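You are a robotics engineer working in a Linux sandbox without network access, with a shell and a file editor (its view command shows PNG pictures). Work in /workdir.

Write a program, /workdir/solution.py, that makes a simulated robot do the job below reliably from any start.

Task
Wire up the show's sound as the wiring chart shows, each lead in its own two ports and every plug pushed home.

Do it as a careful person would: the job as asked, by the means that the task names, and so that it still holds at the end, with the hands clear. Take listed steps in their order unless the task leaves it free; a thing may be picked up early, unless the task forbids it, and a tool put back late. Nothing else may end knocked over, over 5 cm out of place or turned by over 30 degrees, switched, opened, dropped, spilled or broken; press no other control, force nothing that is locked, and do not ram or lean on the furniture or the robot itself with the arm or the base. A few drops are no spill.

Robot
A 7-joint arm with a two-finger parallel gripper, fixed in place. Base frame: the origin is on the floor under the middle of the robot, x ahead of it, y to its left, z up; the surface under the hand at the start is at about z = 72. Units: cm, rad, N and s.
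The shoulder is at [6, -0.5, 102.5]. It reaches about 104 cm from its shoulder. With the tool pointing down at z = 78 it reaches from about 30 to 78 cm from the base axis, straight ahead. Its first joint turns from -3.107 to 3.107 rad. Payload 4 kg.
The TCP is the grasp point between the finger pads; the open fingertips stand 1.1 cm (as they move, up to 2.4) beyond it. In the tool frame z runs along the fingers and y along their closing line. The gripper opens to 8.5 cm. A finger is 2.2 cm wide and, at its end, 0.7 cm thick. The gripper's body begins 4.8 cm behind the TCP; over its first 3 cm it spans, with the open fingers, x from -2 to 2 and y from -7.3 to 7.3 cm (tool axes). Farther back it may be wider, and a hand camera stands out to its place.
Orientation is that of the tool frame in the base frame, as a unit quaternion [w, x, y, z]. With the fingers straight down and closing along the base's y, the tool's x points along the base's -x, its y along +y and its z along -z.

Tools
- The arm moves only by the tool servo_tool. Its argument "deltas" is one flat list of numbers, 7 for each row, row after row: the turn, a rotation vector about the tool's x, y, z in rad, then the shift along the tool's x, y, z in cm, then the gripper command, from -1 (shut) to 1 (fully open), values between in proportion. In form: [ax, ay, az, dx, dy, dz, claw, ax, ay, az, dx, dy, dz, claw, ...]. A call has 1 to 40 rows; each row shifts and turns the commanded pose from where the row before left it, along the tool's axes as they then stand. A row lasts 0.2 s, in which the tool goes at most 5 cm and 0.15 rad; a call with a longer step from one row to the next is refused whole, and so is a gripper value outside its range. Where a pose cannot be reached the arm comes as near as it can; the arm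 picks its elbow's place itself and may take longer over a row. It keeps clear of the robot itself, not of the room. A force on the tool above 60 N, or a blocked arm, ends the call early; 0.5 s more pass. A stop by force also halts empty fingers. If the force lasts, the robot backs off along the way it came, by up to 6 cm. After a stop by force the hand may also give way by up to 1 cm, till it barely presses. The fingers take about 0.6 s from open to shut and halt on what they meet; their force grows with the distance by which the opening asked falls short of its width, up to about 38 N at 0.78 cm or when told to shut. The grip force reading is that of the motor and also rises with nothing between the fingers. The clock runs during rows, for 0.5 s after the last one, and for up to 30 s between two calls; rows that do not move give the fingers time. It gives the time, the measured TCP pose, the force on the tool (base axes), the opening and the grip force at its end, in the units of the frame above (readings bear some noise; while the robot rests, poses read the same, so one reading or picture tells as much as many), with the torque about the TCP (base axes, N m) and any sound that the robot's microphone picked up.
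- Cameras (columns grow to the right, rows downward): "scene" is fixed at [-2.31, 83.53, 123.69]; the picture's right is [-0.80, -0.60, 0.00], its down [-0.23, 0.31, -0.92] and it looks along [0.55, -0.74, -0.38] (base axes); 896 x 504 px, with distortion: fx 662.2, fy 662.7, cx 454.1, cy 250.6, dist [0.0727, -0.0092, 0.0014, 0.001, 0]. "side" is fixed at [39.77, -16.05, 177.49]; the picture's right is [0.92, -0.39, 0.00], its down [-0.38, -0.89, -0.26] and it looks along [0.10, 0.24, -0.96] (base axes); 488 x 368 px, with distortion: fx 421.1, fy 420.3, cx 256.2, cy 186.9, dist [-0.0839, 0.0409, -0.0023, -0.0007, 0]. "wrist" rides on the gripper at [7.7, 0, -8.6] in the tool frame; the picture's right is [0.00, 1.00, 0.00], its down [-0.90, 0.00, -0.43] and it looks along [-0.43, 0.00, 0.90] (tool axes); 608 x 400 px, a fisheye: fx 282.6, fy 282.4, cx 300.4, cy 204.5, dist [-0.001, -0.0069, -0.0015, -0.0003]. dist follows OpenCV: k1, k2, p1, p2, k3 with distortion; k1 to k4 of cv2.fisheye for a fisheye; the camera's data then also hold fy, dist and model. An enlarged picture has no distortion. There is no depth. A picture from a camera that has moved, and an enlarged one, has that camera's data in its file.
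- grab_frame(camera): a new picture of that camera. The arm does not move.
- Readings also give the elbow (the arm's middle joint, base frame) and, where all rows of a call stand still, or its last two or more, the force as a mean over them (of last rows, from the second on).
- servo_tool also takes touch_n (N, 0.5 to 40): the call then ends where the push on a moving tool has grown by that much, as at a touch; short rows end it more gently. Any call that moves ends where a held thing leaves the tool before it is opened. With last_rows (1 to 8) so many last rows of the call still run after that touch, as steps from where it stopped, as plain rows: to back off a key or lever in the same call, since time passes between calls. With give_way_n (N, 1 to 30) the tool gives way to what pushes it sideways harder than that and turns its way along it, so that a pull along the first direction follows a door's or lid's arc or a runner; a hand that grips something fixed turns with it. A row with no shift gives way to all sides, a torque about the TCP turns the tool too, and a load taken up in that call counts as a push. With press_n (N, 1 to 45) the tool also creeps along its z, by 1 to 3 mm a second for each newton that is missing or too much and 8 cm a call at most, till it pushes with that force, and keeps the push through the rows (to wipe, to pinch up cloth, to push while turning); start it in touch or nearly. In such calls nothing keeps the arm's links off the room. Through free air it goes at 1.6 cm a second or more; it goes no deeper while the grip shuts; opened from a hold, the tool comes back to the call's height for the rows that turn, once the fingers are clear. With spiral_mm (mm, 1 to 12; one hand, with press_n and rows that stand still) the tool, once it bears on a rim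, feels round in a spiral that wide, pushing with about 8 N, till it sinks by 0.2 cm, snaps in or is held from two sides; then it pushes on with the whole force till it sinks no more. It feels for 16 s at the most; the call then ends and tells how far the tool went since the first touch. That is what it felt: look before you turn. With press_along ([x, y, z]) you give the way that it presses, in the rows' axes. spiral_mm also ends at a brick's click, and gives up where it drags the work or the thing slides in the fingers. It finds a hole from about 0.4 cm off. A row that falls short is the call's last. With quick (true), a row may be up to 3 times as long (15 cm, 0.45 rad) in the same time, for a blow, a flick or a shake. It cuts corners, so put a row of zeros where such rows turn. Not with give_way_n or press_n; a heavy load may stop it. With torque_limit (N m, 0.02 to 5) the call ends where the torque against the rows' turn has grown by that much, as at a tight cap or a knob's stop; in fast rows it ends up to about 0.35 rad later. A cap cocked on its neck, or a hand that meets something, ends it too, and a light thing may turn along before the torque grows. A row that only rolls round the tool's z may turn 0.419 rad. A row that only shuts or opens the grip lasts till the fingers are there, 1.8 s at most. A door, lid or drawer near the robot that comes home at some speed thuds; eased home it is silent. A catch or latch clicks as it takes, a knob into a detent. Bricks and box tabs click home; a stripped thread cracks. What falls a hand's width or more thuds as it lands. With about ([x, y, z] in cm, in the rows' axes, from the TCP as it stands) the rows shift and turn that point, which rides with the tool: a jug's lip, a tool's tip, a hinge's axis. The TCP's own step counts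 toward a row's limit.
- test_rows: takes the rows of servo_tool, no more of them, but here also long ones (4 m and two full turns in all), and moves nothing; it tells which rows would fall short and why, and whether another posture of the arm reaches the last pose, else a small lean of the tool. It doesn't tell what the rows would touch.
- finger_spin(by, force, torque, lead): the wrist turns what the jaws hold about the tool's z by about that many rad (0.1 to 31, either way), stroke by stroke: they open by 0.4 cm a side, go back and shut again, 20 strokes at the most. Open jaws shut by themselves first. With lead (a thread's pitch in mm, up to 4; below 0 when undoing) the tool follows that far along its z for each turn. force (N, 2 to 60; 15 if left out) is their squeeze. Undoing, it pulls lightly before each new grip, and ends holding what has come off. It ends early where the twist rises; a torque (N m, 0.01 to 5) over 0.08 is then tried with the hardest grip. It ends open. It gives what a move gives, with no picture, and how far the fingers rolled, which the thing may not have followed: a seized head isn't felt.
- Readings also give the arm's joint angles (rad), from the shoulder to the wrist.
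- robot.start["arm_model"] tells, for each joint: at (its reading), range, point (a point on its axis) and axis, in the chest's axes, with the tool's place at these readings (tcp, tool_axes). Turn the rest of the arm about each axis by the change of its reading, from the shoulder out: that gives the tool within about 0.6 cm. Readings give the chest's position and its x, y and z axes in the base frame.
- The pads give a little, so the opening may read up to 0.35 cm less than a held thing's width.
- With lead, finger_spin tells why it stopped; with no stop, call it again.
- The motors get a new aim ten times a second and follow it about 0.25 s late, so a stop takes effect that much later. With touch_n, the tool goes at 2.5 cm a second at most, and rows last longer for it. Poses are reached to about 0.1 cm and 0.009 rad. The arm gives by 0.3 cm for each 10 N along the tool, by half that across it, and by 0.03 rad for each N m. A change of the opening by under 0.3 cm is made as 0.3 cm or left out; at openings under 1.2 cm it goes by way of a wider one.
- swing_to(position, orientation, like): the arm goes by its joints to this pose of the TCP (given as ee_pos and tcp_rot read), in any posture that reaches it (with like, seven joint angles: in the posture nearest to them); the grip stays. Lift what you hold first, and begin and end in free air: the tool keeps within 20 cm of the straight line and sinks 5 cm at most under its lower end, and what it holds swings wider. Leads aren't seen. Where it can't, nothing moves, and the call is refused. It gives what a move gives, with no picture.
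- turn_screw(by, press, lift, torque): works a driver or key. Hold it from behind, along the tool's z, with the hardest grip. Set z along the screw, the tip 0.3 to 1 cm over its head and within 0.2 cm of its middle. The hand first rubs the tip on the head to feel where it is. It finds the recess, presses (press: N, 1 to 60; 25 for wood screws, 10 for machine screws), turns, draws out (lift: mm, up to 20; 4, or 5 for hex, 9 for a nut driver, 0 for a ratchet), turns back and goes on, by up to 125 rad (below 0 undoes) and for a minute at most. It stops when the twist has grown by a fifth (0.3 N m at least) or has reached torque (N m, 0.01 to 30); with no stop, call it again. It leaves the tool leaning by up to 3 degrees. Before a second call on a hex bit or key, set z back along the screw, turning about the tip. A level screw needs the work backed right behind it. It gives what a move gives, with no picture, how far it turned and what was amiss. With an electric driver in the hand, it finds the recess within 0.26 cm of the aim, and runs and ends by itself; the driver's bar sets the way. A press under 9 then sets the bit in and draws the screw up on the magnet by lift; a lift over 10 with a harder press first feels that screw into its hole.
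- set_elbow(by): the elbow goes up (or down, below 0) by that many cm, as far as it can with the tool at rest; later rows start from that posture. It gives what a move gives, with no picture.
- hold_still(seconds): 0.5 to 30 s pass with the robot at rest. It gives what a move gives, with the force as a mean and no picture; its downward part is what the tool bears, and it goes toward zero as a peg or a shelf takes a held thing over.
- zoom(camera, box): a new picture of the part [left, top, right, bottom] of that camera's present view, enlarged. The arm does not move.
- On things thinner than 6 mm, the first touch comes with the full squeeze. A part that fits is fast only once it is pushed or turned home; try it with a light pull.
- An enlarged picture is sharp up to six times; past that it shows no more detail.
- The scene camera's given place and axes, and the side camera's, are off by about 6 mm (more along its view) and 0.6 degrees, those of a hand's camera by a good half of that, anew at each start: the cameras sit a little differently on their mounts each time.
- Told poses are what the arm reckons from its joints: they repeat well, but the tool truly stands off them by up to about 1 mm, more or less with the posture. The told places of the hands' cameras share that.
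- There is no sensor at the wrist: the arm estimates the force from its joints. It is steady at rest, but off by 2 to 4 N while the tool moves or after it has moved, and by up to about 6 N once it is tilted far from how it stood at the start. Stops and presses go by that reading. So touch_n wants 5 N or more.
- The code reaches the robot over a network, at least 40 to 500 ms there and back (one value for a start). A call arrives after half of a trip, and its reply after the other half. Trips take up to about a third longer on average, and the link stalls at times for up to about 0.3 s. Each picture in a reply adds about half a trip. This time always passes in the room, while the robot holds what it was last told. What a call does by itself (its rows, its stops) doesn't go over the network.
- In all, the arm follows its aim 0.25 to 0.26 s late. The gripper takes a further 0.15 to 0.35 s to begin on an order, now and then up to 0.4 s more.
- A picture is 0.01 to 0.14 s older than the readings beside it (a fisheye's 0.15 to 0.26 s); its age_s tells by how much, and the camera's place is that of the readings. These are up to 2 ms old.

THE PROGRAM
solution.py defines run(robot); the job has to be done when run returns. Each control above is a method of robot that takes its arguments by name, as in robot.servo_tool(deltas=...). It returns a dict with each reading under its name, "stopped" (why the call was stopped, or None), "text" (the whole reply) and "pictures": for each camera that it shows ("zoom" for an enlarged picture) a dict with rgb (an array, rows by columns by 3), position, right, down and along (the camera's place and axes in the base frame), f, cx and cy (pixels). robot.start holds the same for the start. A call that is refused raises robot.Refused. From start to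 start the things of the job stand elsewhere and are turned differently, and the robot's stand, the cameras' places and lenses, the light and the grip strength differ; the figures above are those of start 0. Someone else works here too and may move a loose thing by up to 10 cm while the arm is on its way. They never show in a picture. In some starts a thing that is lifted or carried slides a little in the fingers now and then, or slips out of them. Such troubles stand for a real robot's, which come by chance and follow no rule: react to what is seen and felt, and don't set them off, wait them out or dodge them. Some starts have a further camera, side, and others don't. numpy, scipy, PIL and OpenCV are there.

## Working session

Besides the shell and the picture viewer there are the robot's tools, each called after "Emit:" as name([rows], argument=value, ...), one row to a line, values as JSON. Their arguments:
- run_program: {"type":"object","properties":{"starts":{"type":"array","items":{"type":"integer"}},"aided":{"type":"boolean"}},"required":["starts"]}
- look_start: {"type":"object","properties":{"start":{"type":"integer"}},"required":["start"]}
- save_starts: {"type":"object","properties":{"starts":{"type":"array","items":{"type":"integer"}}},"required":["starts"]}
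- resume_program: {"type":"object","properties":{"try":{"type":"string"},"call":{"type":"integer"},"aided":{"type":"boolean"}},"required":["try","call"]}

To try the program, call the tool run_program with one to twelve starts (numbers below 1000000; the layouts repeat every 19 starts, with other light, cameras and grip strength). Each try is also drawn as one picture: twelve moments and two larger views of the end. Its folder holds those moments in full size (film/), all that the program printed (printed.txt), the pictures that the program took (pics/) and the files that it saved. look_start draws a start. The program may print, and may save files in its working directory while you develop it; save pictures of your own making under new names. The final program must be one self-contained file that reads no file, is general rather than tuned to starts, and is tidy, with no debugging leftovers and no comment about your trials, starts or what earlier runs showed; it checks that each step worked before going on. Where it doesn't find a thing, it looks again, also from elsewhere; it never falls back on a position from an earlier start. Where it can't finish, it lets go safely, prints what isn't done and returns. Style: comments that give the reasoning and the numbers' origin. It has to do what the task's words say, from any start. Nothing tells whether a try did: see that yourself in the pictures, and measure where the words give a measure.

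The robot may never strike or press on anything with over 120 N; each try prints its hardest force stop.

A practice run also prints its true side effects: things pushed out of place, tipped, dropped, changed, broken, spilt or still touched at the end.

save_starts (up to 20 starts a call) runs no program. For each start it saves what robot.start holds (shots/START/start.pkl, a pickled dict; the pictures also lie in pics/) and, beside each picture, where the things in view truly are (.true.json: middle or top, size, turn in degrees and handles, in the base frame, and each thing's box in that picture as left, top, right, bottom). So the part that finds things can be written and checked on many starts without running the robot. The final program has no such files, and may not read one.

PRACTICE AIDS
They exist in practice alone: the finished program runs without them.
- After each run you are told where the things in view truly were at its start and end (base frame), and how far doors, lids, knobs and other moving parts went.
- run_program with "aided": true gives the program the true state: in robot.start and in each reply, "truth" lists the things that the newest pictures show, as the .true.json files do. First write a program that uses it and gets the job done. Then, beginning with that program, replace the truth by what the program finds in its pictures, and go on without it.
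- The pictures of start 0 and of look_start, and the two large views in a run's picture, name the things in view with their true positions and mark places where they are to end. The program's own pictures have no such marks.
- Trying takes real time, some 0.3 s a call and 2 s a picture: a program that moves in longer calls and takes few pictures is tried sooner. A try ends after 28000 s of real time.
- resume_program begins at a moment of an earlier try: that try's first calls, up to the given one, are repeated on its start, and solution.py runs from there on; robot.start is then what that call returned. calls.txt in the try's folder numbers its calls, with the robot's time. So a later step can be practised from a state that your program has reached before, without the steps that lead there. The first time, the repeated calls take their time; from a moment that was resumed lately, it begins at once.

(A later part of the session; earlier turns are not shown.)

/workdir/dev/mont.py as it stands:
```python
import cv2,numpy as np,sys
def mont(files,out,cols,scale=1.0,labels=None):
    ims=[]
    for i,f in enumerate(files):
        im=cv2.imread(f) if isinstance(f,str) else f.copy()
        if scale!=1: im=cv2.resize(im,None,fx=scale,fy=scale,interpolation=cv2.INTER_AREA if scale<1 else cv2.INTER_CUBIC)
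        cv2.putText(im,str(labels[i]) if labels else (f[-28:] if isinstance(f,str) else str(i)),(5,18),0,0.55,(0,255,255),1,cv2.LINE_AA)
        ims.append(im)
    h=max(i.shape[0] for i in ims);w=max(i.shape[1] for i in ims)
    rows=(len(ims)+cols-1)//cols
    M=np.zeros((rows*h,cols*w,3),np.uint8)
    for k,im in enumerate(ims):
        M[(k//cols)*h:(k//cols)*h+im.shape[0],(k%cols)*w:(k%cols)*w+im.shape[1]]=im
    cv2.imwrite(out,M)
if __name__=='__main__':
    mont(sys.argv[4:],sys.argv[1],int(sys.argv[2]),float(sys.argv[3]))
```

View /workdir/dev/m1.png

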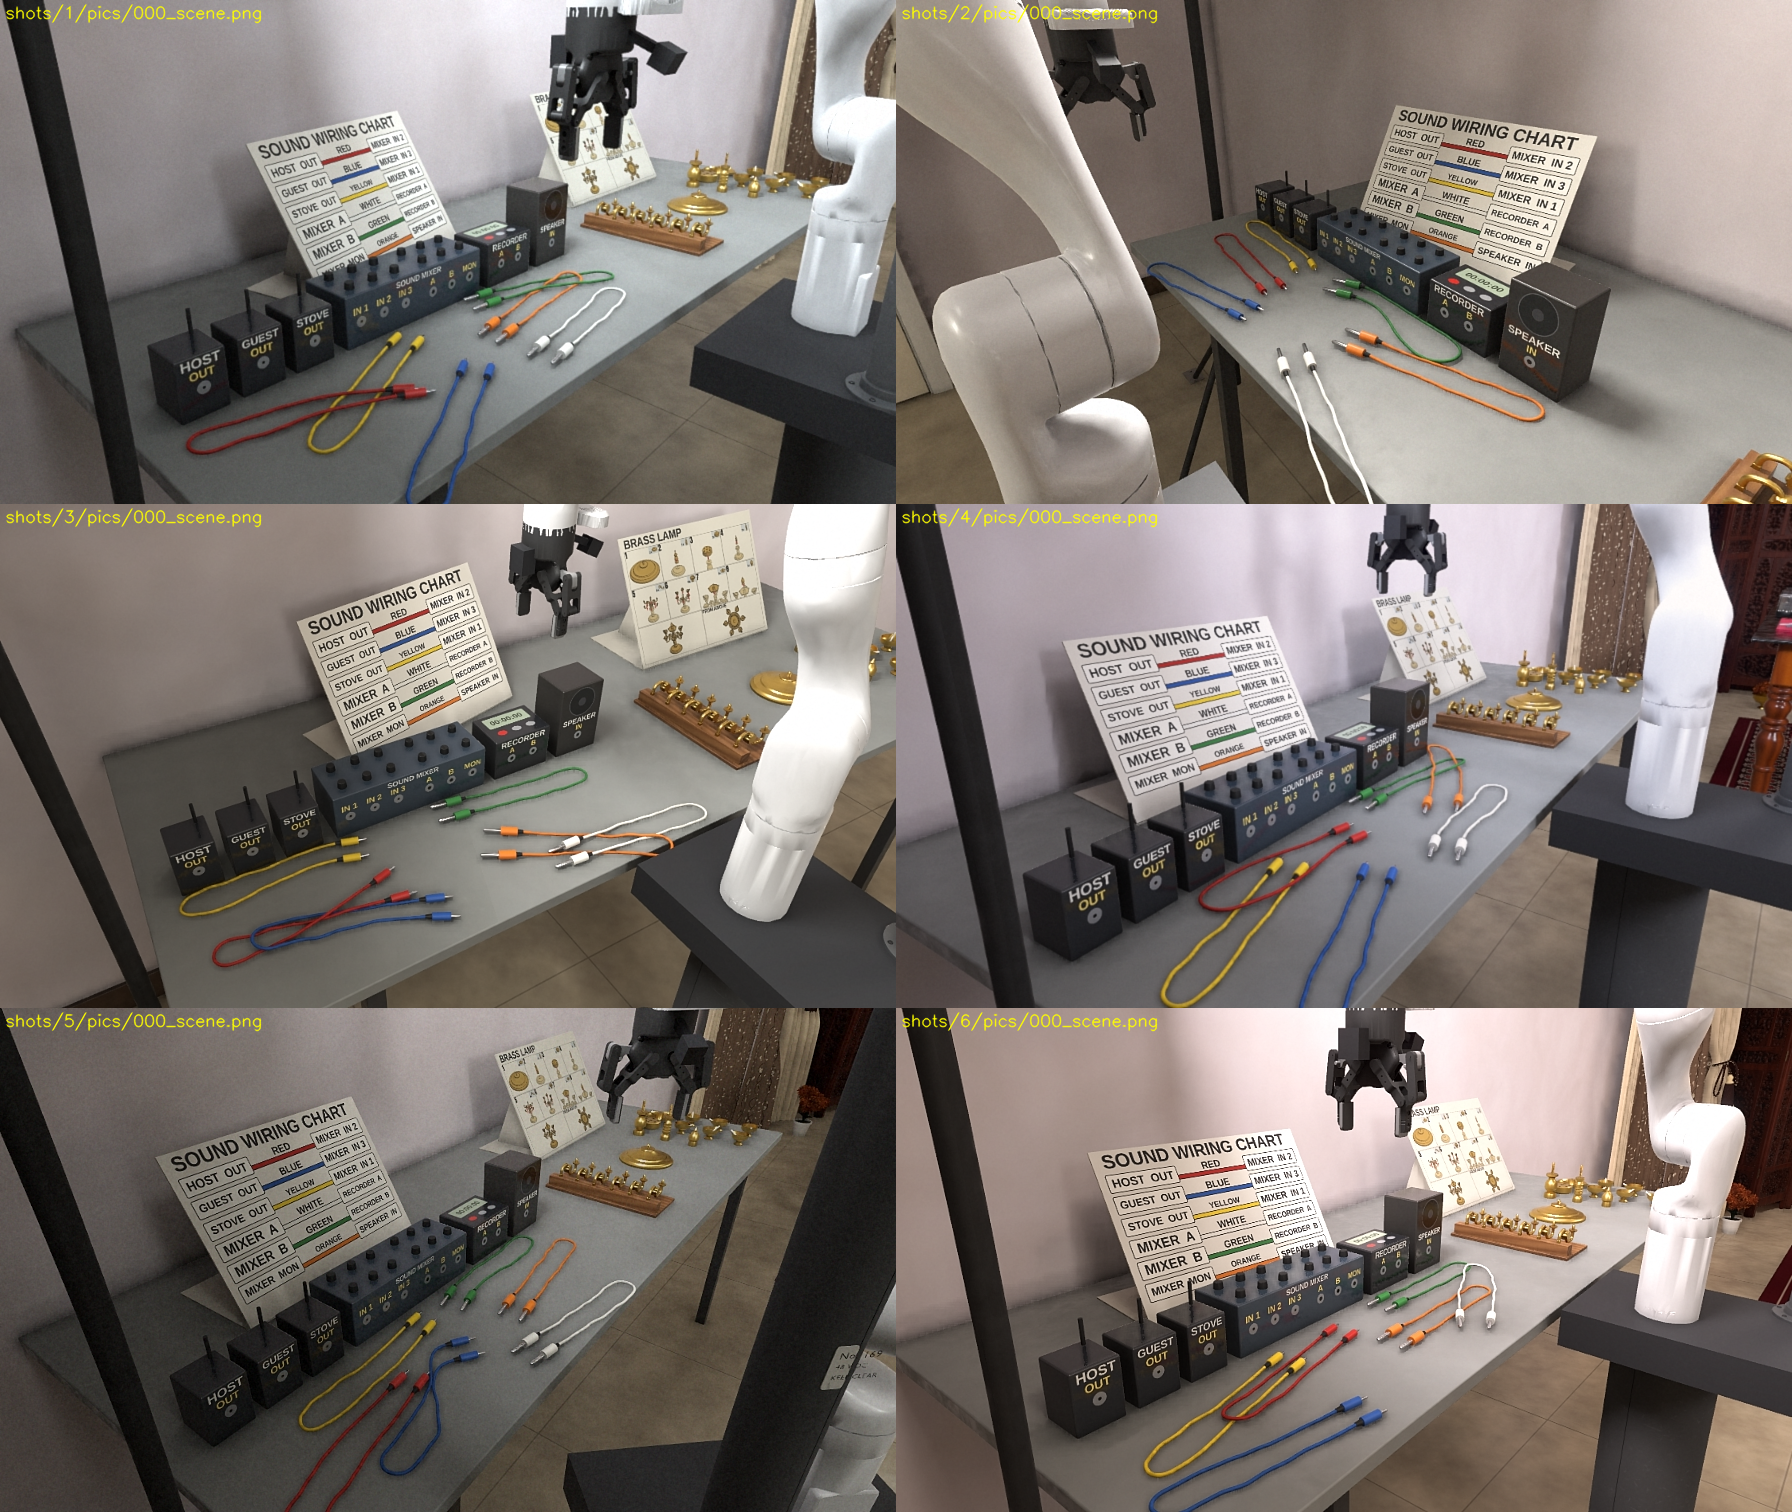

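View /workdir/dev/m2.png

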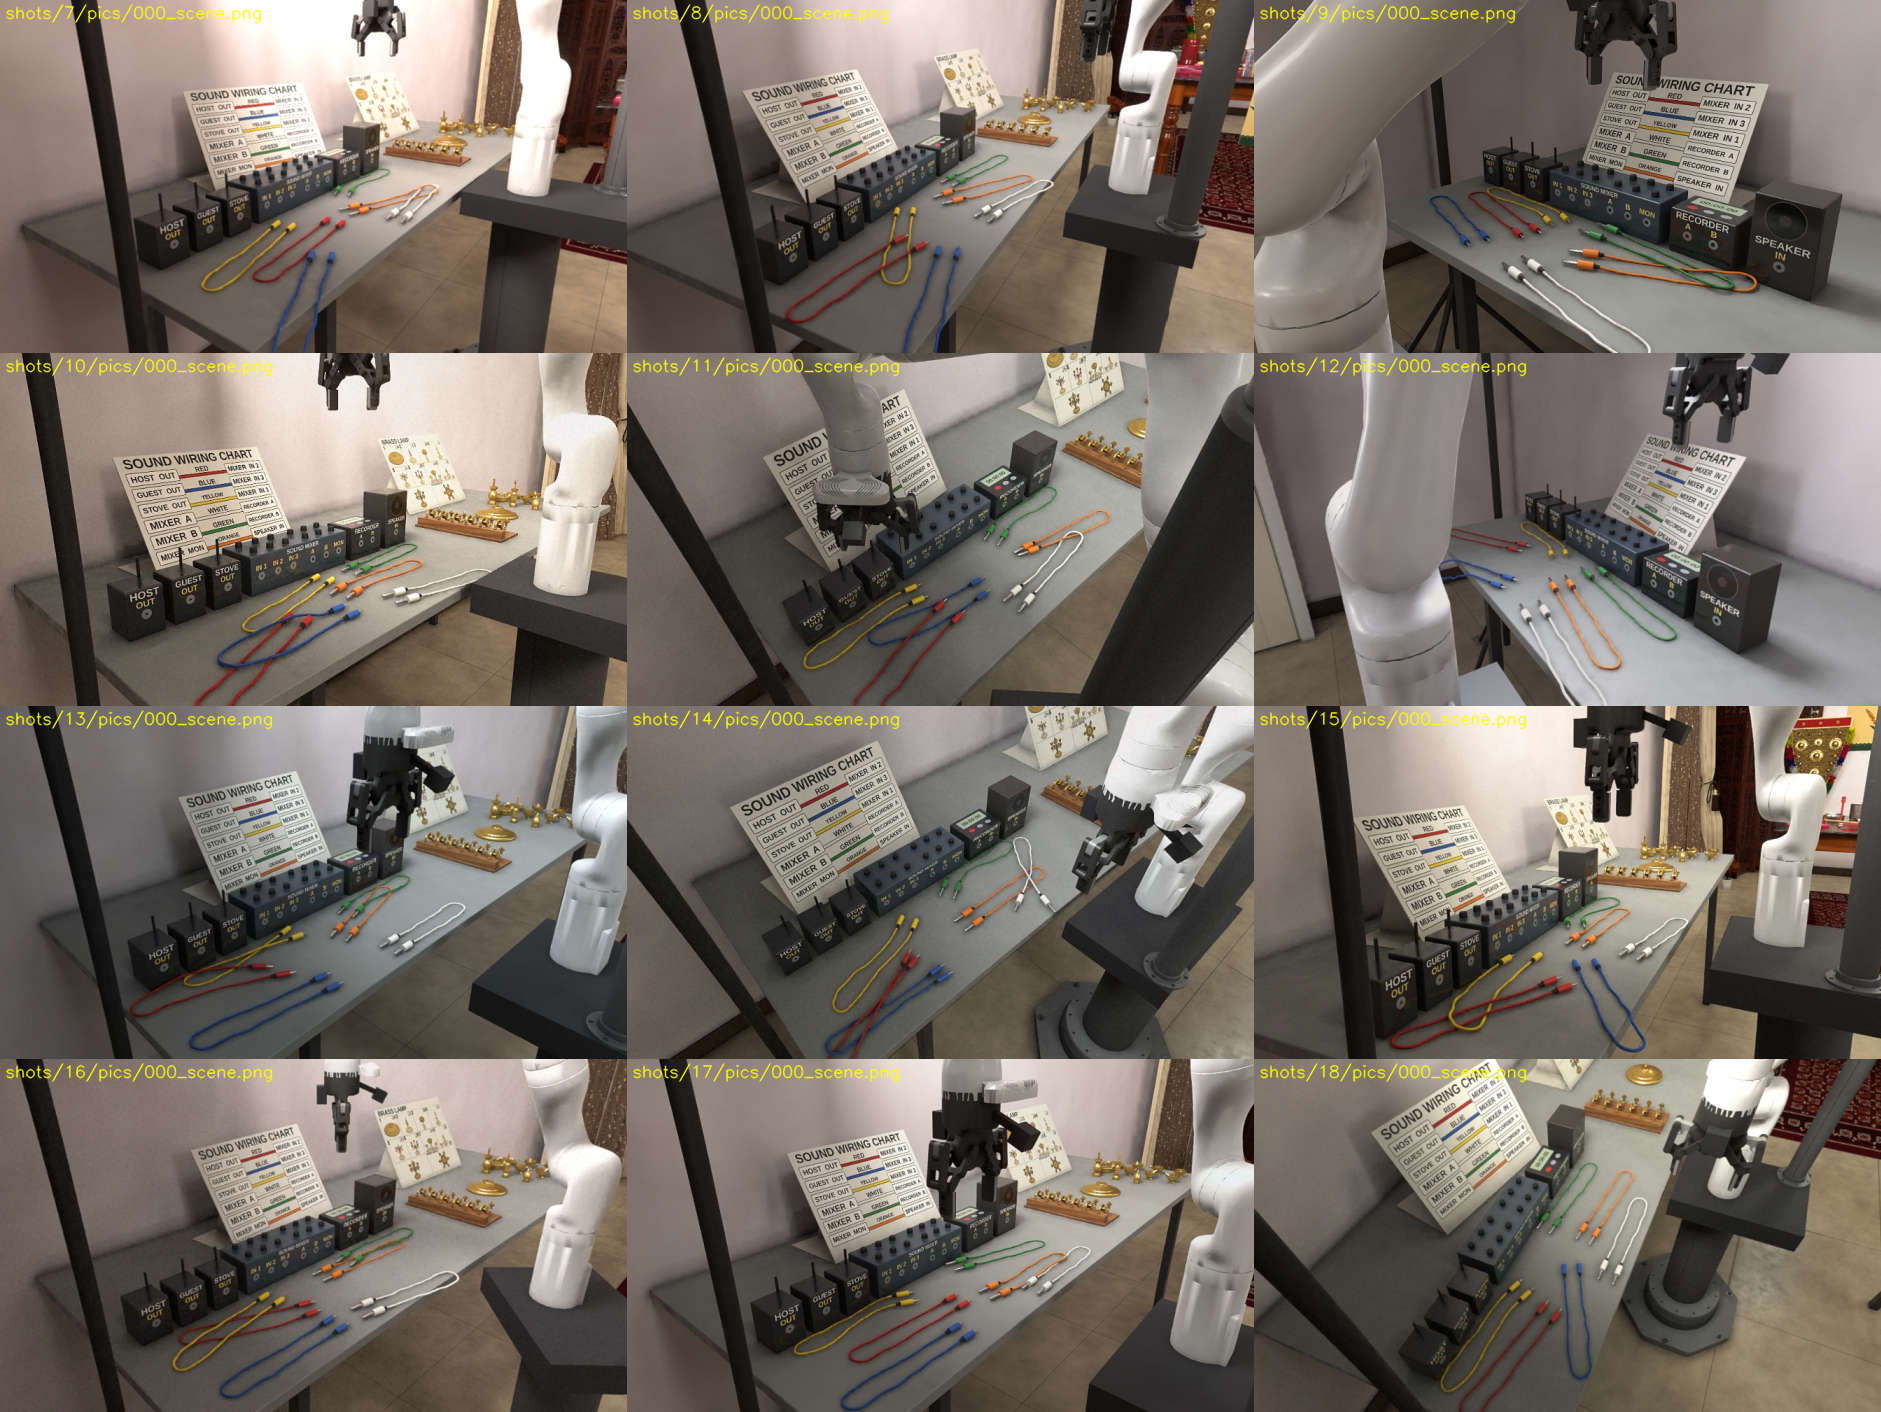

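View /workdir/dev/m3.png

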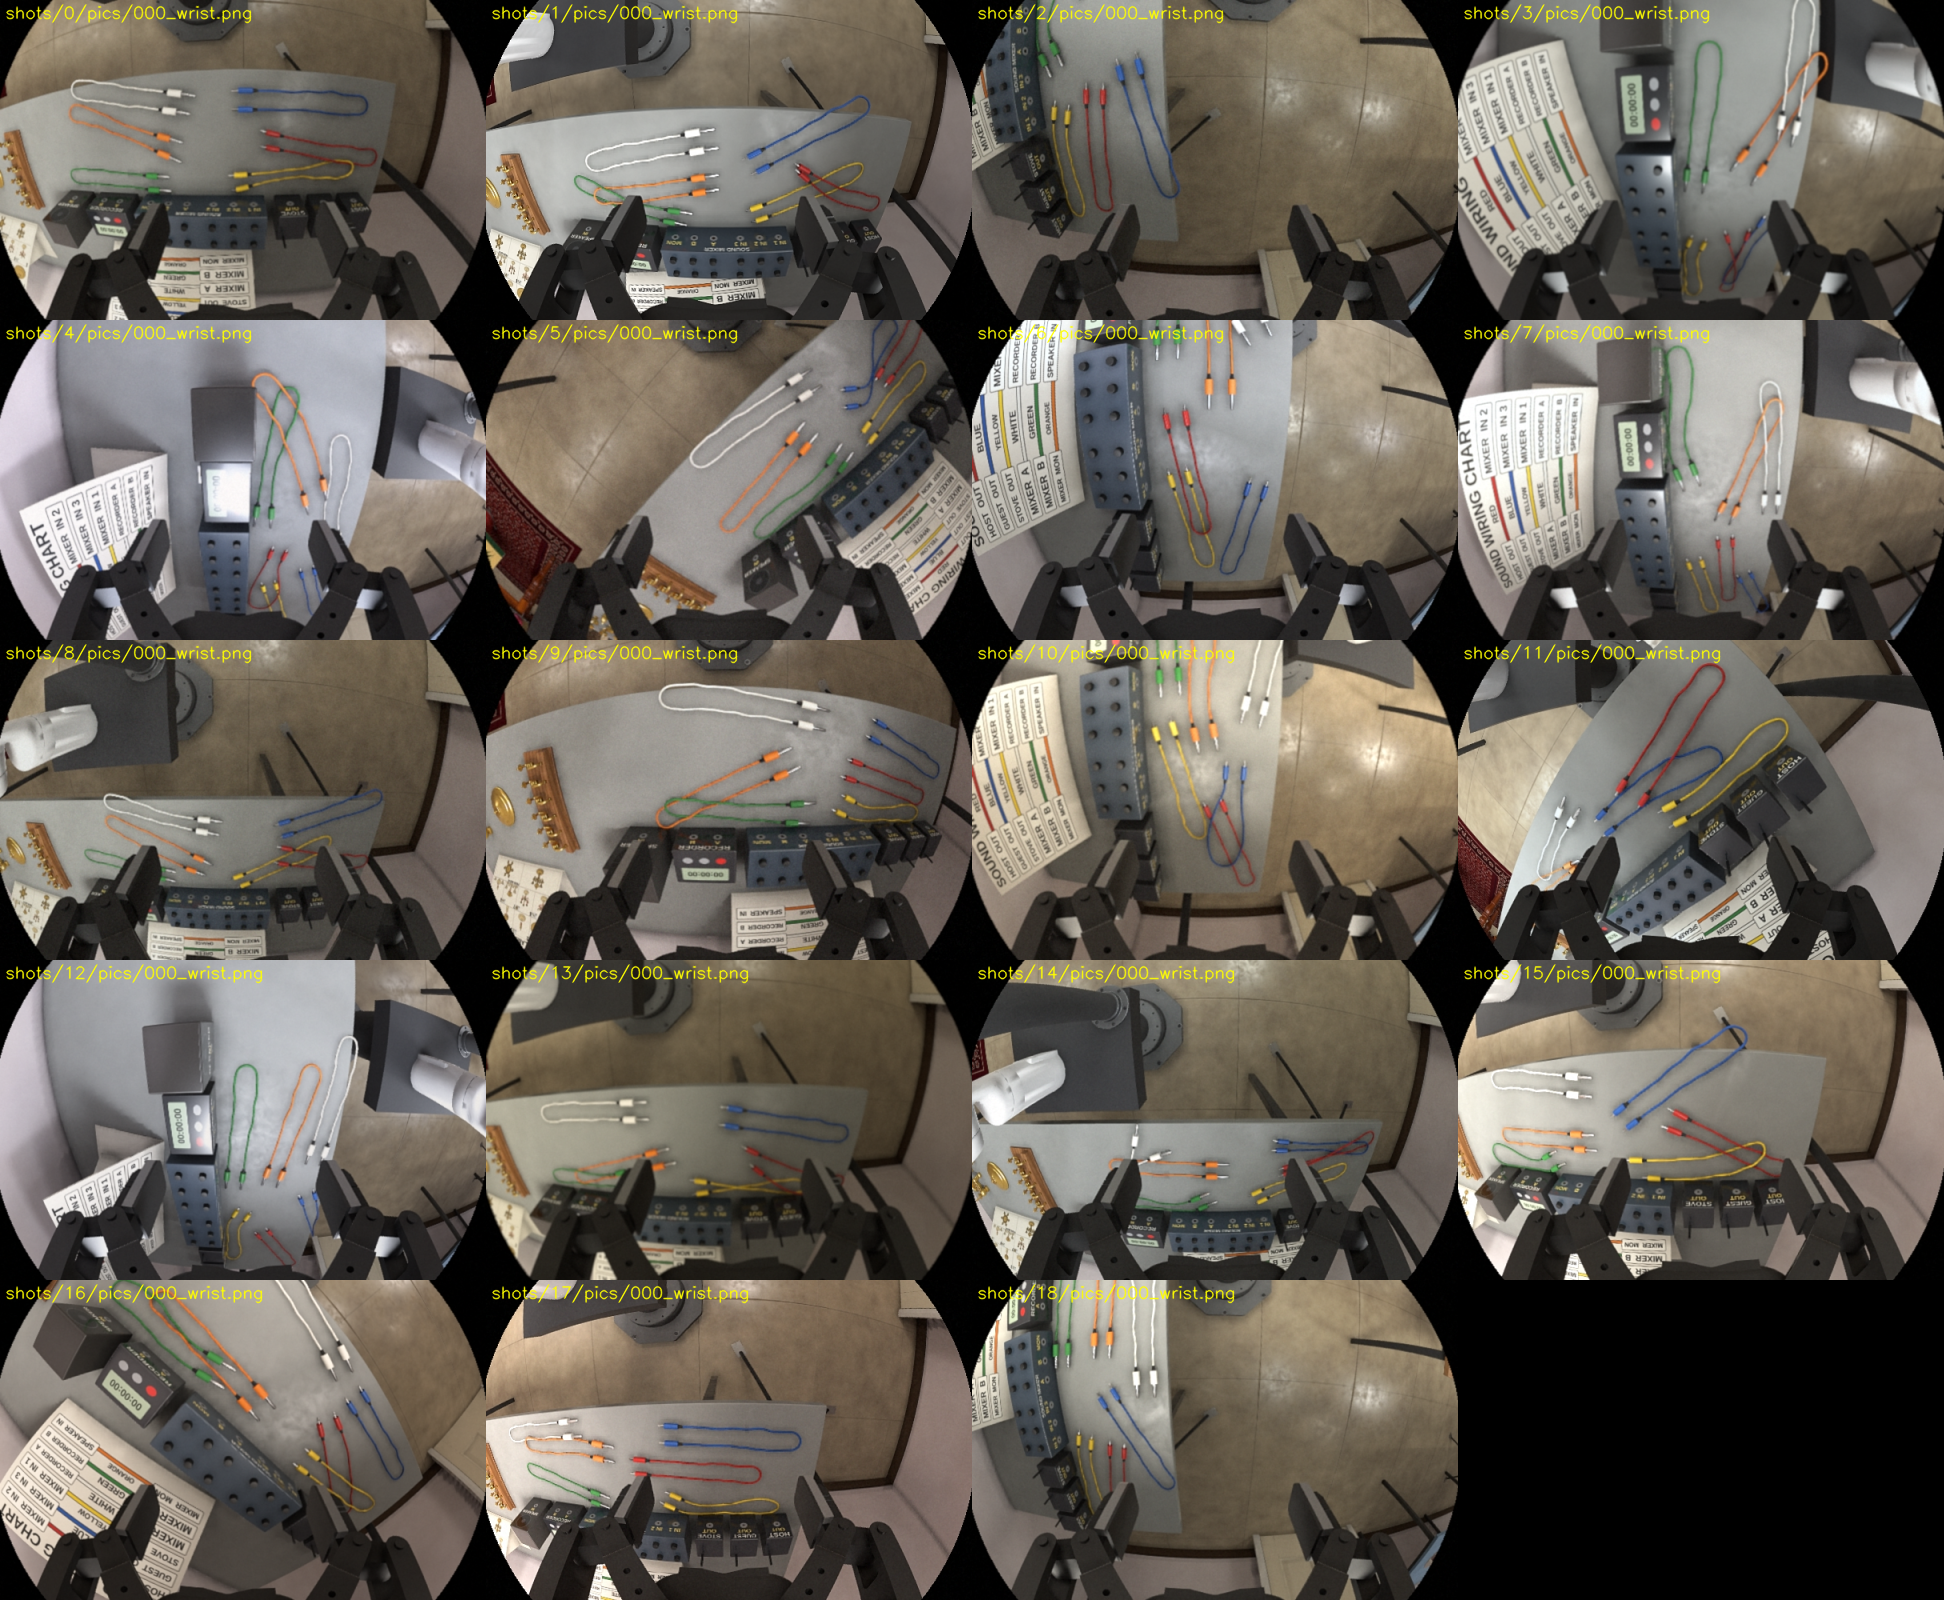

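```bash
cd /workdir; python3 -c "
import json,glob,collections
names=collections.Counter()
for i in range(19):
    T={}
    for c in ('scene','wrist','side'):
        for t in json.load(open(f'shots/{i}/pics/000_{c}.true.json'))['things']:
            names[t['name']]+=1
            T[(t['name'],tuple(t['centre']))]=t
    print(i,[(k[0].split()[0],)+k[1] for k in sorted(T) if 'plug' in k[0]])
print(names)
"; cat shots/3/pics/000_wrist.true.json | head -c 1500
```

```text
0 [('blue', 39.7, 19.3, 72.6), ('blue', 43.5, 19.2, 72.6), ('green', 58.2, -1.0, 72.7), ('green', 62.0, -1.2, 72.7), ('red', 48.4, 24.9, 72.6), ('red', 51.7, 25.0, 72.6), ('white', 39.9, 6.6, 72.7), ('white', 43.5, 5.2, 72.7), ('yellow', 57.9, 18.3, 72.6), ('yellow', 61.4, 18.7, 72.6)]
1 [('blue', 34.4, 44.7, 72.6), ('blue', 37.7, 46.6, 72.6), ('green', 48.5, 28.4, 72.7), ('green', 51.9, 26.8, 72.7), ('red', 37.6, 55.4, 72.6), ('red', 39.4, 55.7, 72.6), ('white', 29.9, 34.0, 72.7), ('white', 33.6, 34.6, 72.7), ('yellow', 47.4, 45.9, 72.6), ('yellow', 50.7, 47.4, 72.6)]
2 [('blue', 43.7, -29.6, 72.6), ('blue', 44.5, -33.3, 72.6), ('green', 38.5, -47.4, 72.7), ('green', 40.2, -50.8, 72.7), ('red', 48.1, -41.0, 72.6), ('red', 48.5, -37.2, 72.6), ('white', 26.7, -32.6, 72.7), ('white', 28.1, -29.0, 72.7), ('yellow', 50.6, -49.9, 72.6), ('yellow', 51.8, -46.4, 72.6)]
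3 [('blue', 46.1, -23.8, 72.6), ('blue', 46.9, -20.3, 72.6), ('green', 33.8, -41.7, 72.7), ('green', 34.2, -37.9, 72.7), ('red', 50.5, -26.7, 72.6), ('red', 51.2, -31.9, 72.6), ('white', 22.2, -23.0, 72.7), ('white', 23.3, -19.6, 72.7), ('yellow', 52.4, -41.4, 72.6), ('yellow', 53.6, -37.8, 72.6)]
4 [('blue', 45.5, -24.4, 72.6), ('blue', 46.8, -28.0, 72.6), ('green', 26.0, -41.9, 72.7), ('green', 26.6, -38.5, 72.7), ('red', 37.9, -37.7, 72.6), ('red', 38.8, -34.0, 72.6), ('white', 34.2, -20.0, 72.7), ('white', 35.3, -23.6, 72.7), ('yellow', 51.2, -34.9, 72.6), ('yellow', 52.2, -38.5, 72.6)]
5 [('blue', 37.3, 30.4, 72.6), ('blue', 41.0, 31.3, 72.6), ('green', 52.0, 28.5, 72.7), ('green', 53.8, 31.8, 72.7), ('red', 32.6, 38.2, 72.6), ('red', 33.4, 41.5, 72.6), ('white', 36.3, 19.0, 72.7), ('white', 39.3, 21.2, 72.7), ('yellow', 45.3, 35.9, 72.6), ('yellow', 47.7, 38.3, 72.6)]
6 [('blue', 58.4, -23.1, 72.6), ('blue', 59.1, -19.4, 72.6), ('green', 29.3, -40.5, 72.7), ('green', 29.3, -36.8, 72.7), ('red', 43.6, -35.4, 72.6), ('red', 44.1, -39.2, 72.6), ('white', 24.6, -21.3, 72.7), ('white', 27.1, -25.5, 72.7), ('yellow', 55.6, -35.3, 72.6), ('yellow', 56.4, -39.0, 72.6)]
7 [('blue', 62.8, -21.2, 72.6), ('blue', 64.5, -24.6, 72.6), ('green', 29.9, -37.8, 72.7), ('green', 31.2, -41.4, 72.7), ('red', 49.1, -28.2, 72.6), ('red', 49.6, -32.0, 72.6), ('white', 37.4, -21.7, 72.7), ('white', 37.4, -18.2, 72.7), ('yellow', 56.8, -36.1, 72.6), ('yellow', 57.7, -39.8, 72.6)]
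8 [('blue', 31.1, 46.0, 72.6), ('blue', 34.7, 47.3, 72.6), ('green', 46.4, 14.7, 72.7), ('green', 50.1, 14.1, 72.7), ('red', 38.7, 47.4, 72.6), ('red', 43.8, 47.1, 72.6), ('white', 30.4, 28.4, 72.7), ('white', 33.7, 27.7, 72.7), ('yellow', 48.2, 35.3, 72.6), ('yellow', 51.4, 37.2, 72.6)]
9 [('blue', 39.8, 32.4, 72.6), ('blue', 43.4, 31.3, 72.6), ('green', 57.8, 16.2, 72.7), ('green', 62.4, 15.7, 72.7), ('red', 48.5, 27.4, 72.6), ('red', 52.2, 26.5, 72.6), ('white', 38.5, 16.7, 72.7), ('white', 42.2, 16.2, 72.7), ('yellow', 56.8, 27.4, 72.6), ('yellow', 60.2, 25.9, 72.6)]
10 [('blue', 41.7, -26.8, 72.6), ('blue', 41.9, -23.0, 72.6), ('green', 22.5, -36.1, 72.7), ('green', 22.8, -39.9, 72.7), ('red', 49.5, -27.2, 72.6), ('red', 50.9, -30.7, 72.6), ('white', 28.4, -23.3, 72.7), ('white', 29.2, -19.6, 72.7), ('yellow', 32.3, -37.4, 72.6), ('yellow', 33.3, -41.1, 72.6)]
11 [('blue', 38.6, 22.7, 72.6), ('blue', 42.5, 23.9, 72.6), ('green', 57.4, 16.8, 72.7), ('green', 59.1, 20.2, 72.7), ('red', 32.4, 28.1, 72.6), ('red', 35.3, 32.1, 72.6), ('white', 37.1, 12.9, 72.7), ('white', 39.5, 15.7, 72.7), ('yellow', 36.8, 36.9, 72.6), ('yellow', 40.0, 38.8, 72.6)]
12 [('blue', 41.6, -23.3, 72.6), ('blue', 43.3, -26.9, 72.6), ('green', 34.8, -46.8, 72.7), ('green', 35.3, -43.1, 72.7), ('red', 57.2, -34.6, 72.6), ('red', 59.0, -37.9, 72.6), ('white', 27.5, -27.3, 72.7), ('white', 28.1, -23.6, 72.7), ('yellow', 47.7, -44.9, 72.6), ('yellow', 49.3, -41.4, 72.6)]
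13 [('blue', 34.9, 39.3, 72.6), ('blue', 38.7, 38.7, 72.6), ('green', 50.8, 13.1, 72.7), ('green', 54.5, 14.2, 72.7), ('red', 44.5, 43.2, 72.6), ('red', 49.7, 44.8, 72.6), ('white', 33.2, 18.9, 72.7), ('white', 37.0, 18.9, 72.7), ('yellow', 52.9, 31.7, 72.6), ('yellow', 56.6, 32.0, 72.6)]
14 [('blue', 25.1, 53.4, 72.6), ('blue', 27.6, 53.3, 72.6), ('green', 42.3, 33.4, 72.7), ('green', 45.6, 35.3, 72.7), ('red', 32.6, 55.9, 72.6), ('red', 34.5, 56.3, 72.6), ('white', 23.6, 19.2, 72.7), ('white', 28.7, 24.4, 72.8), ('yellow', 41.0, 48.7, 72.6), ('yellow', 44.2, 50.7, 72.6)]
15 [('blue', 36.4, 24.3, 72.6), ('blue', 39.5, 26.5, 72.6), ('green', 47.9, 3.0, 72.7), ('green', 51.3, 4.6, 72.7), ('red', 37.4, 35.9, 72.6), ('red', 40.8, 34.6, 72.6), ('white', 29.4, 16.2, 72.7), ('white', 33.1, 15.7, 72.7), ('yellow', 48.0, 26.0, 72.6), ('yellow', 52.8, 29.5, 72.6)]
16 [('blue', 51.9, 9.5, 72.6), ('blue', 54.5, 6.8, 72.6), ('green', 46.6, -19.0, 72.7), ('green', 49.8, -21.1, 72.7), ('red', 57.9, 4.2, 72.6), ('red', 59.4, 0.6, 72.6), ('white', 44.6, 4.1, 72.7), ('white', 46.7, 0.9, 72.7), ('yellow', 65.2, -0.3, 72.6), ('yellow', 68.7, -2.3, 72.6)]
17 [('blue', 39.9, 22.2, 72.6), ('blue', 43.7, 21.9, 72.6), ('green', 58.2, 0.2, 72.7), ('green', 61.8, -1.0, 72.7), ('red', 47.7, 14.2, 72.6), ('red', 51.5, 13.9, 72.6), ('white', 38.0, -3.2, 72.7), ('white', 41.8, -3.0, 72.7), ('yellow', 57.5, 21.3, 72.6), ('yellow', 60.8, 19.3, 72.6)]
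18 [('blue', 46.9, -27.6, 72.6), ('blue', 48.7, -30.9, 72.6), ('green', 36.2, -42.6, 72.7), ('green', 36.5, -38.8, 72.7), ('red', 60.5, -31.2, 72.6), ('red', 61.3, -27.5, 72.6), ('white', 44.9, -22.2, 72.7), ('white', 44.9, -18.4, 72.7), ('yellow', 57.7, -39.8, 72.6), ('yellow', 58.9, -36.2, 72.6)]
Counter({'red plug': 114, 'blue plug': 114, 'yellow plug': 114, 'white plug': 114, 'green plug': 114, 'red lead': 57, 'blue lead': 57, 'yellow lead': 57, 'white lead': 57, 'green lead': 57, 'orange lead': 57})
{"time_s": 0.0, "things": [{"name": "red lead", "centre": [65.5, -29.2, 72.4], "corners": [[53.5, -31.1, 72.6], [76.6, -31.5, 72.2], [76.8, -28.5, 72.2], [52.9, -27.1, 72.6]], "top_z": 72.9, "box": [326, 303, 359, 365]}, {"name": "red plug", "centre": [50.5, -26.7, 72.6], "size": [1.2, 1.2, 5.2], "yaw": 96.0, "tilt": 90, "foot_top_z": [72.0, 73.2], "box": [356, 285, 367, 304]}, {"name": "red plug", "centre": [51.2, -31.9, 72.6], "size": [1.2, 1.2, 5.2], "yaw": -80.0, "tilt": 90, "foot_top_z": [72.0, 73.2], "box": [332, 288, 341, 307]}, {"name": "blue lead", "centre": [60.5, -27.1, 72.4], "corners": [[48.3, -24.6, 72.6], [71.3, -31.2, 72.6], [71.9, -28.7, 72.7], [49.0, -21.4, 72.6]], "top_z": 72.7, "box": [330, 286, 387, 356]}, {"name": "blue plug", "centre": [46.9, -20.3, 72.6], "size": [1.2, 1.2, 5.2], "yaw": -116.0, "tilt": 90, "foot_top_z": [72.0, 73.2]}, {"name": "blue plug", "centre": [46.1, -23.8, 72.6], "size": [1.2, 1.2, 5.2], "yaw": -110.0, "tilt": 90, "foot_top_z": [72.0, 73.2], "box": [372, 267, 386, 287]}, {"name": "yellow lead", "centre": [67.8, -40.9, 72.3], "corners": [[55.9, -38.5, 72.6], [54.7, -42.1, 72.6], [78.6, -42.3, 72.2], [79.0, -39.8, 72.2]], "top_z": 72.6, "box": [282, 311, 305, 369]}, {"name": "yellow plug", "centre": [53.6, -37.8, 72.6], "size":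 [1.2, 1.2, 5.2], "yaw": -104.0, "tilt": 90, "foot_top_z": [72.0, 73.2], "box": [302, 297, 312, 316]}, {"name": "yellow plug", "centre": [52.4, -41.4, 72.6], "size": [1.2, 1.2, 5.2], "yaw": 61.0, "tilt": 90,
```

```bash
cd /workdir; cat > dev/base.py <<'E'
import numpy as np, cv2, time, pickle
from scipy.spatial.transform import Rotation as Rot
def pose_of(r):
    w,x,y,z=r['tcp_rot']
    return np.array(r['ee_pos'],float), Rot.from_quat([x,y,z,w]).as_matrix()
def tool_R(yaw,tilt,flip=False):
    f=np.array([np.cos(yaw),np.sin(yaw),0]);u=np.array([0,0,1.])
    z=np.sin(tilt)*f-np.cos(tilt)*u
    x=-np.cos(tilt)*f-np.sin(tilt)*u
    if flip:x=-x
    return np.column_stack([x,np.cross(z,x),z])
def rows_to(p0,R0,p1,R1,claw,step=4.0,turn=0.13):
    rv=Rot.from_matrix(R0.T@R1).as_rotvec()
    n=int(max(1,np.ceil(np.linalg.norm(p1-p0)/step),np.ceil(np.linalg.norm(rv)/turn)))
    rows=[];R=R0
    for i in range(n):
        rows.append(list(rv/n)+list(R.T@(p1-p0)/n)+[claw]);R=R@Rot.from_rotvec(rv/n).as_matrix()
    return rows
class X:
    def __init__(s,robot):
        s.robot=robot;s.r=robot.start;s.claw=1.0;s.log=[]
    def call(s,name,quiet=False,**k):
        t=time.time();r=getattr(s.robot,name)(**k)
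        if 'ee_pos' in r:s.r=r
        s.log.append((name,k,r))
        if not quiet:print(f'--- {len(s.log)} {name} {time.time()-t:.1f}s',{a:b for a,b in k.items() if a!='deltas'},list(r.get('pictures',{})),'|',r['text'].replace('\n',' | '))
        return r
    def go(s,p,R,step=4.0,turn=0.13,**k):
        rows=rows_to(*pose_of(s.r),np.array(p,float),R,s.claw,step,turn)
        for i in range(0,len(rows),40):
            r=s.call('servo_tool',deltas=[float(v) for v in np.ravel(rows[i:i+40])],**k)
        p1,R1=pose_of(r);print('   err',(p1-p).round(2),Rot.from_matrix(R.T@R1).as_rotvec().round(4))
        return r
    def grip(s,claw):
        s.claw=claw
        return s.call('servo_tool',deltas=[0,0,0,0,0,0,claw])
    def save(s):
        pickle.dump(s.log,open('log.pkl','wb'))
E
cat dev/base.py > solution.py; cat >> solution.py <<'E'
def run(robot):
    import os
    print(os.getcwd(),os.cpu_count(),[a for a in dir(robot) if not a.startswith('_')])
    x=X(robot)
    r=x.call('zoom',camera='scene',box=[400,0,600,160])
    print({k:(v if k!='rgb' else v.shape) for k,v in r['pictures']['zoom'].items()})
    x.go([55,18,88],tool_R(0,0.3))
    r=x.call('grab_frame',camera='wrist')
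    r=x.call('zoom',camera='wrist',box=[200,100,400,240])
    print({k:(v if k!='rgb' else v.shape) for k,v in r['pictures']['zoom'].items()})
    r=x.call('zoom',camera='wrist',box=[0,100,200,300])
    print({k:(v if k!='rgb' else v.shape) for k,v in r['pictures']['zoom'].items()})
    x.call('hold_still',seconds=5)
    x.grip(-0.5)
    x.grip(-1)
    x.save()
E
```

```text
(no output)
```

Emit:
run_program(starts=[0])

```text
start 0: the program ran to its end; ended at 13 s after 8 calls; force stops 0; side effects: none; picture: runs/003_start0/film.png
truly, at the start (base frame, cm): red lead middle [52.7, 39.7, 72.3]; red plug middle [48.4, 24.9, 72.6], turned 58.0 degrees; red plug middle [51.7, 25.0, 72.6], turned 168.0 degrees; blue lead middle [41.6, 34.3, 72.3]; blue plug middle [39.7, 19.3, 72.6], turned 171.0 degrees; blue plug middle [43.5, 19.2, 72.6], turned 133.0 degrees; yellow lead middle [57.7, 33.3, 72.4]; yellow plug middle [57.9, 18.3, 72.6], turned -177.0 degrees; yellow plug middle [61.4, 18.7, 72.6], turned -165.0 degrees; white lead middle [38.4, -9.6, 72.3]; white plug middle [39.9, 6.6, 72.7], turned -7.0 degrees; white plug middle [43.5, 5.2, 72.7], turned 30.0 degrees; green lead middle [59.2, -16.8, 72.3]; green plug middle [58.2, -1.0, 72.7], turned 160.0 degrees; green plug middle [62.0, -1.2, 72.7], turned 3.0 degrees; orange lead middle [45.3, -11.7, 72.3]
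truly, at the end (base frame, cm): red lead middle [52.7, 39.7, 72.3]; red plug middle [48.4, 24.9, 72.6], turned 58.0 degrees; red plug middle [51.7, 25.0, 72.6], turned 168.0 degrees; blue lead middle [41.6, 34.3, 72.3]; blue plug middle [39.7, 19.3, 72.6], turned 171.0 degrees; blue plug middle [43.5, 19.2, 72.6], turned 133.0 degrees; yellow lead middle [57.7, 33.3, 72.4]; yellow plug middle [57.9, 18.3, 72.6], turned -177.0 degrees; yellow plug middle [61.4, 18.7, 72.6], turned -165.0 degrees; white lead middle [38.4, -9.6, 72.3]; white plug middle [39.9, 6.6, 72.7], turned -7.0 degrees; white plug middle [43.5, 5.2, 72.7], turned 30.0 degrees; green lead middle [59.2, -16.8, 72.3]; green plug middle [58.2, -1.0, 72.7], turned 160.0 degrees; green plug middle [62.0, -1.2, 72.7], turned 3.0 degrees; orange lead middle [45.3, -11.7, 72.3]
 about the tool's z of: [6.283, -1.222] | chest position: [-0.01, 0.01, 102.49] | chest axes: [[1.0, 0.0, 0.0], [0.0, 1.0, 0.0], [0.0, 0.0, 1.0]]
   err [-0.04  0.01 -0.05] [-0.0037  0.0049  0.0026]
--- 3 grab_frame 1.0s {'camera': 'wrist'} ['wrist'] | taken
--- 4 zoom 1.3s {'camera': 'wrist', 'box': [200, 100, 400, 240]} ['zoom'] | 2.77 times; it has an f, cx and cy of its own
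{'position': array([45.04, 18.03, 93.97]), 'right': array([-7.0e-04,  1.0e+00,  1.9e-03]), 'down': array([ 0.7383, -0.0008,  0.6745]), 'along': array([ 0.6745,  0.002 , -0.7383]), 'f': 781.9, 'cx': 305.3, 'cy': 411.2, 'age_s': 0.177, 'rgb': (608, 608, 3)}
--- 5 zoom 1.4s {'camera': 'wrist', 'box': [0, 100, 200, 300]} ['zoom'] | 0.50 times; it has an f, cx and cy of its own
{'position': array([45.04, 18.03, 93.96]), 'right': array([-7.0e-04,  1.0e+00,  1.9e-03]), 'down': array([ 7.384e-01, -7.000e-04,  6.744e-01]), 'along': array([ 0.6744,  0.002 , -0.7384]), 'f': 141.8, 'cx': 303.8, 'cy': 303.8, 'age_s': 0.186, 'rgb': (608, 608, 3)}
--- 6 hold_still 3.9s {'seconds': 5} [] | clock: 9.9 | ee_pos: [54.97, 17.99, 87.97] | tcp_rot: [0.148, 0.001, 0.989, 0.002] | wrist_force: [1.5, -0.2, -1.0] | mean force: [1.6, -0.2, -1.11] | moment: [-0.1, 0.27, -0.09] | opening: 8.51 | grip_force: 0.1 | joint angles: [0.164, 0.553, -0.372, 1.794, 0.565, 0.625, 2.251] | elbow: [27.7, 2.99, 138.42] | chest position: [-0.01, 0.01, 102.49] | chest axes: [[1.0, 0.0, 0.0], [0.0, 1.0, 0.0], [0.0, 0.0, 1.0]]
--- 7 servo_tool 1.4s {} [] | clock: 11.5 | ee_pos: [54.97, 17.99, 87.97] | tcp_rot: [0.148, 0.001, 0.989, 0.002] | wrist_force: [1.4, -0.2, -1.2] | mean force: [1.58, -0.18, -1.19] | moment: [-0.11, 0.24, -0.09] | opening: 2.16 | grip_force: 0.0 | joint angles: [0.164, 0.553, -0.372, 1.794, 0.565, 0.625, 2.251] | elbow: [27.7, 2.99, 138.42] | joints allow a turn about the tool's z of: [6.283, -1.222] | chest position: [-0.01, 0.01, 102.49] | chest axes: [[1.0, 0.0, 0.0], [0.0, 1.0, 0.0], [0.0, 0.0, 1.0]]
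--- 8 servo_tool 1.1s {} [] | clock: 13.0 | ee_pos: [54.97, 18.0, 87.98] | tcp_rot: [0.148, 0.001, 0.989, 0.002] | wrist_force: [1.6, -0.2, -1.3] | mean force: [1.57, -0.16, -1.19] | moment: [-0.1, 0.28, -0.09] | opening: 0.0 | grip_force: 30.1 | joint angles: [0.164, 0.553, -0.372, 1.794, 0.565, 0.625, 2.251] | elbow: [27.7, 2.99, 138.42] | joints allow a turn about the tool's z of: [6.283, -1.222] | chest position: [-0.01, 0.01, 102.49] | chest axes: [[1.0, 0.0, 0.0], [0.0, 1.0, 0.0], [0.0, 0.0, 1.0]]
```

```bash
cd /workdir; ls -R runs/003_start0 | head -40; head -c 1800 runs/003_start0/printed.txt; cat runs/003_start0/calls.txt; python3 dev/mont.py dev/m1.png 2 1 runs/003_start0/pics/*.png
```

```text
runs/003_start0:
calls.txt
film
film.png
log.pkl
pics
printed.txt
solution.py

runs/003_start0/film:
00_0s.png
01_0s.png
02_0s.png
03_10s.png
04_10s.png
05_10s.png
06_10s.png
07_10s.png
08_10s.png
09_13s.png
10_13s.png
11_13s.png

runs/003_start0/pics:
000_scene.json
000_scene.png
000_side.json
000_side.png
000_wrist.json
000_wrist.png
001_zoom.json
001_zoom.png
003_wrist.json
003_wrist.png
004_zoom.json
004_zoom.png
005_zoom.json
005_zoom.png
/workdir/runs/003_start0 2 ['Refused', 'start']
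--- 1 zoom 1.1s {'camera': 'scene', 'box': [400, 0, 600, 160]} ['zoom'] | 3.20 times; it has an f, cx and cy of its own
{'position': array([ -2.31,  83.53, 123.69]), 'right': array([-0.8014, -0.5981,  0.    ]), 'down': array([-0.228 ,  0.3055, -0.9245]), 'along': array([ 0.553 , -0.7409, -0.3812]), 'f': 2118.9, 'cx': 302.1, 'cy': 794.1, 'age_s': 0.043, 'rgb': (506, 896, 3)}
--- 2 servo_tool 1.7s {} [] | clock: 2.6 | ee_pos: [54.96, 18.01, 87.95] | tcp_rot: [0.147, 0.001, 0.989, 0.002] | wrist_force: [1.5, -0.3, -1.0] | moment: [-0.09, 0.28, -0.1] | opening: 8.51 | grip_force: 0.1 | joint angles: [0.162, 0.553, -0.374, 1.794, 0.565, 0.627, 2.253] | elbow: [27.7, 2.99, 138.42] | joints allow a turn about the tool's z of: [6.283, -1.222] | chest position: [-0.01, 0.01, 102.49] | chest axes: [[1.0, 0.0, 0.0], [0.0, 1.0, 0.0], [0.0, 0.0, 1.0]]
   err [-0.04  0.01 -0.05] [-0.0037  0.0049  0.0026]
--- 3 grab_frame 1.0s {'camera': 'wrist'} ['wrist'] | taken
--- 4 zoom 1.3s {'camera': 'wrist', 'box': [200, 100, 400, 240]} ['zoom'] | 2.77 times; it has an f, cx and cy of its own
{'position': array([45.04, 18.03, 93.97]), 'right': array([-7.0e-04,  1.0e+00,  1.9e-03]), 'down': array([ 0.7383, -0.0008,  0.6745]), 'along': array([ 0.6745,  0.002 , -0.7383]), 'f': 781.9, 'cx': 305.3, 'cy': 411.2, 'age_s': 0.177, 'rgb': (608, 608, 3)}
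--- 5 zoom 1.4s {'camera': 'wrist', 'box': [0, 100, 200, 300]} ['zoom'] | 0.50 times; it has an f, cx and cy of its own
{'position': array([45.04, 18.03, 93.96]), 'right': array([-7.0e-04,  1.0e+00,  1.9e-03]), 'down': array([ 7.384e-01, -7.000e-04,  6.744e-01]), 'along': array([ 0.6744,  0.002 , -0.7384]), 'f': 141.8, 'cx': 303.8, 'cy': 303.8, 'age_s': 0.186, 'rgb': (608, 608, 3)}
--- 6 hold_still 3.9s {'s1 0.2 s zoom
2 2.6 s servo_tool
3 2.9 s grab_frame
4 3.5 s zoom
5 4.0 s zoom
6 9.9 s hold_still
7 11.5 s servo_tool
8 13.0 s servo_tool
```

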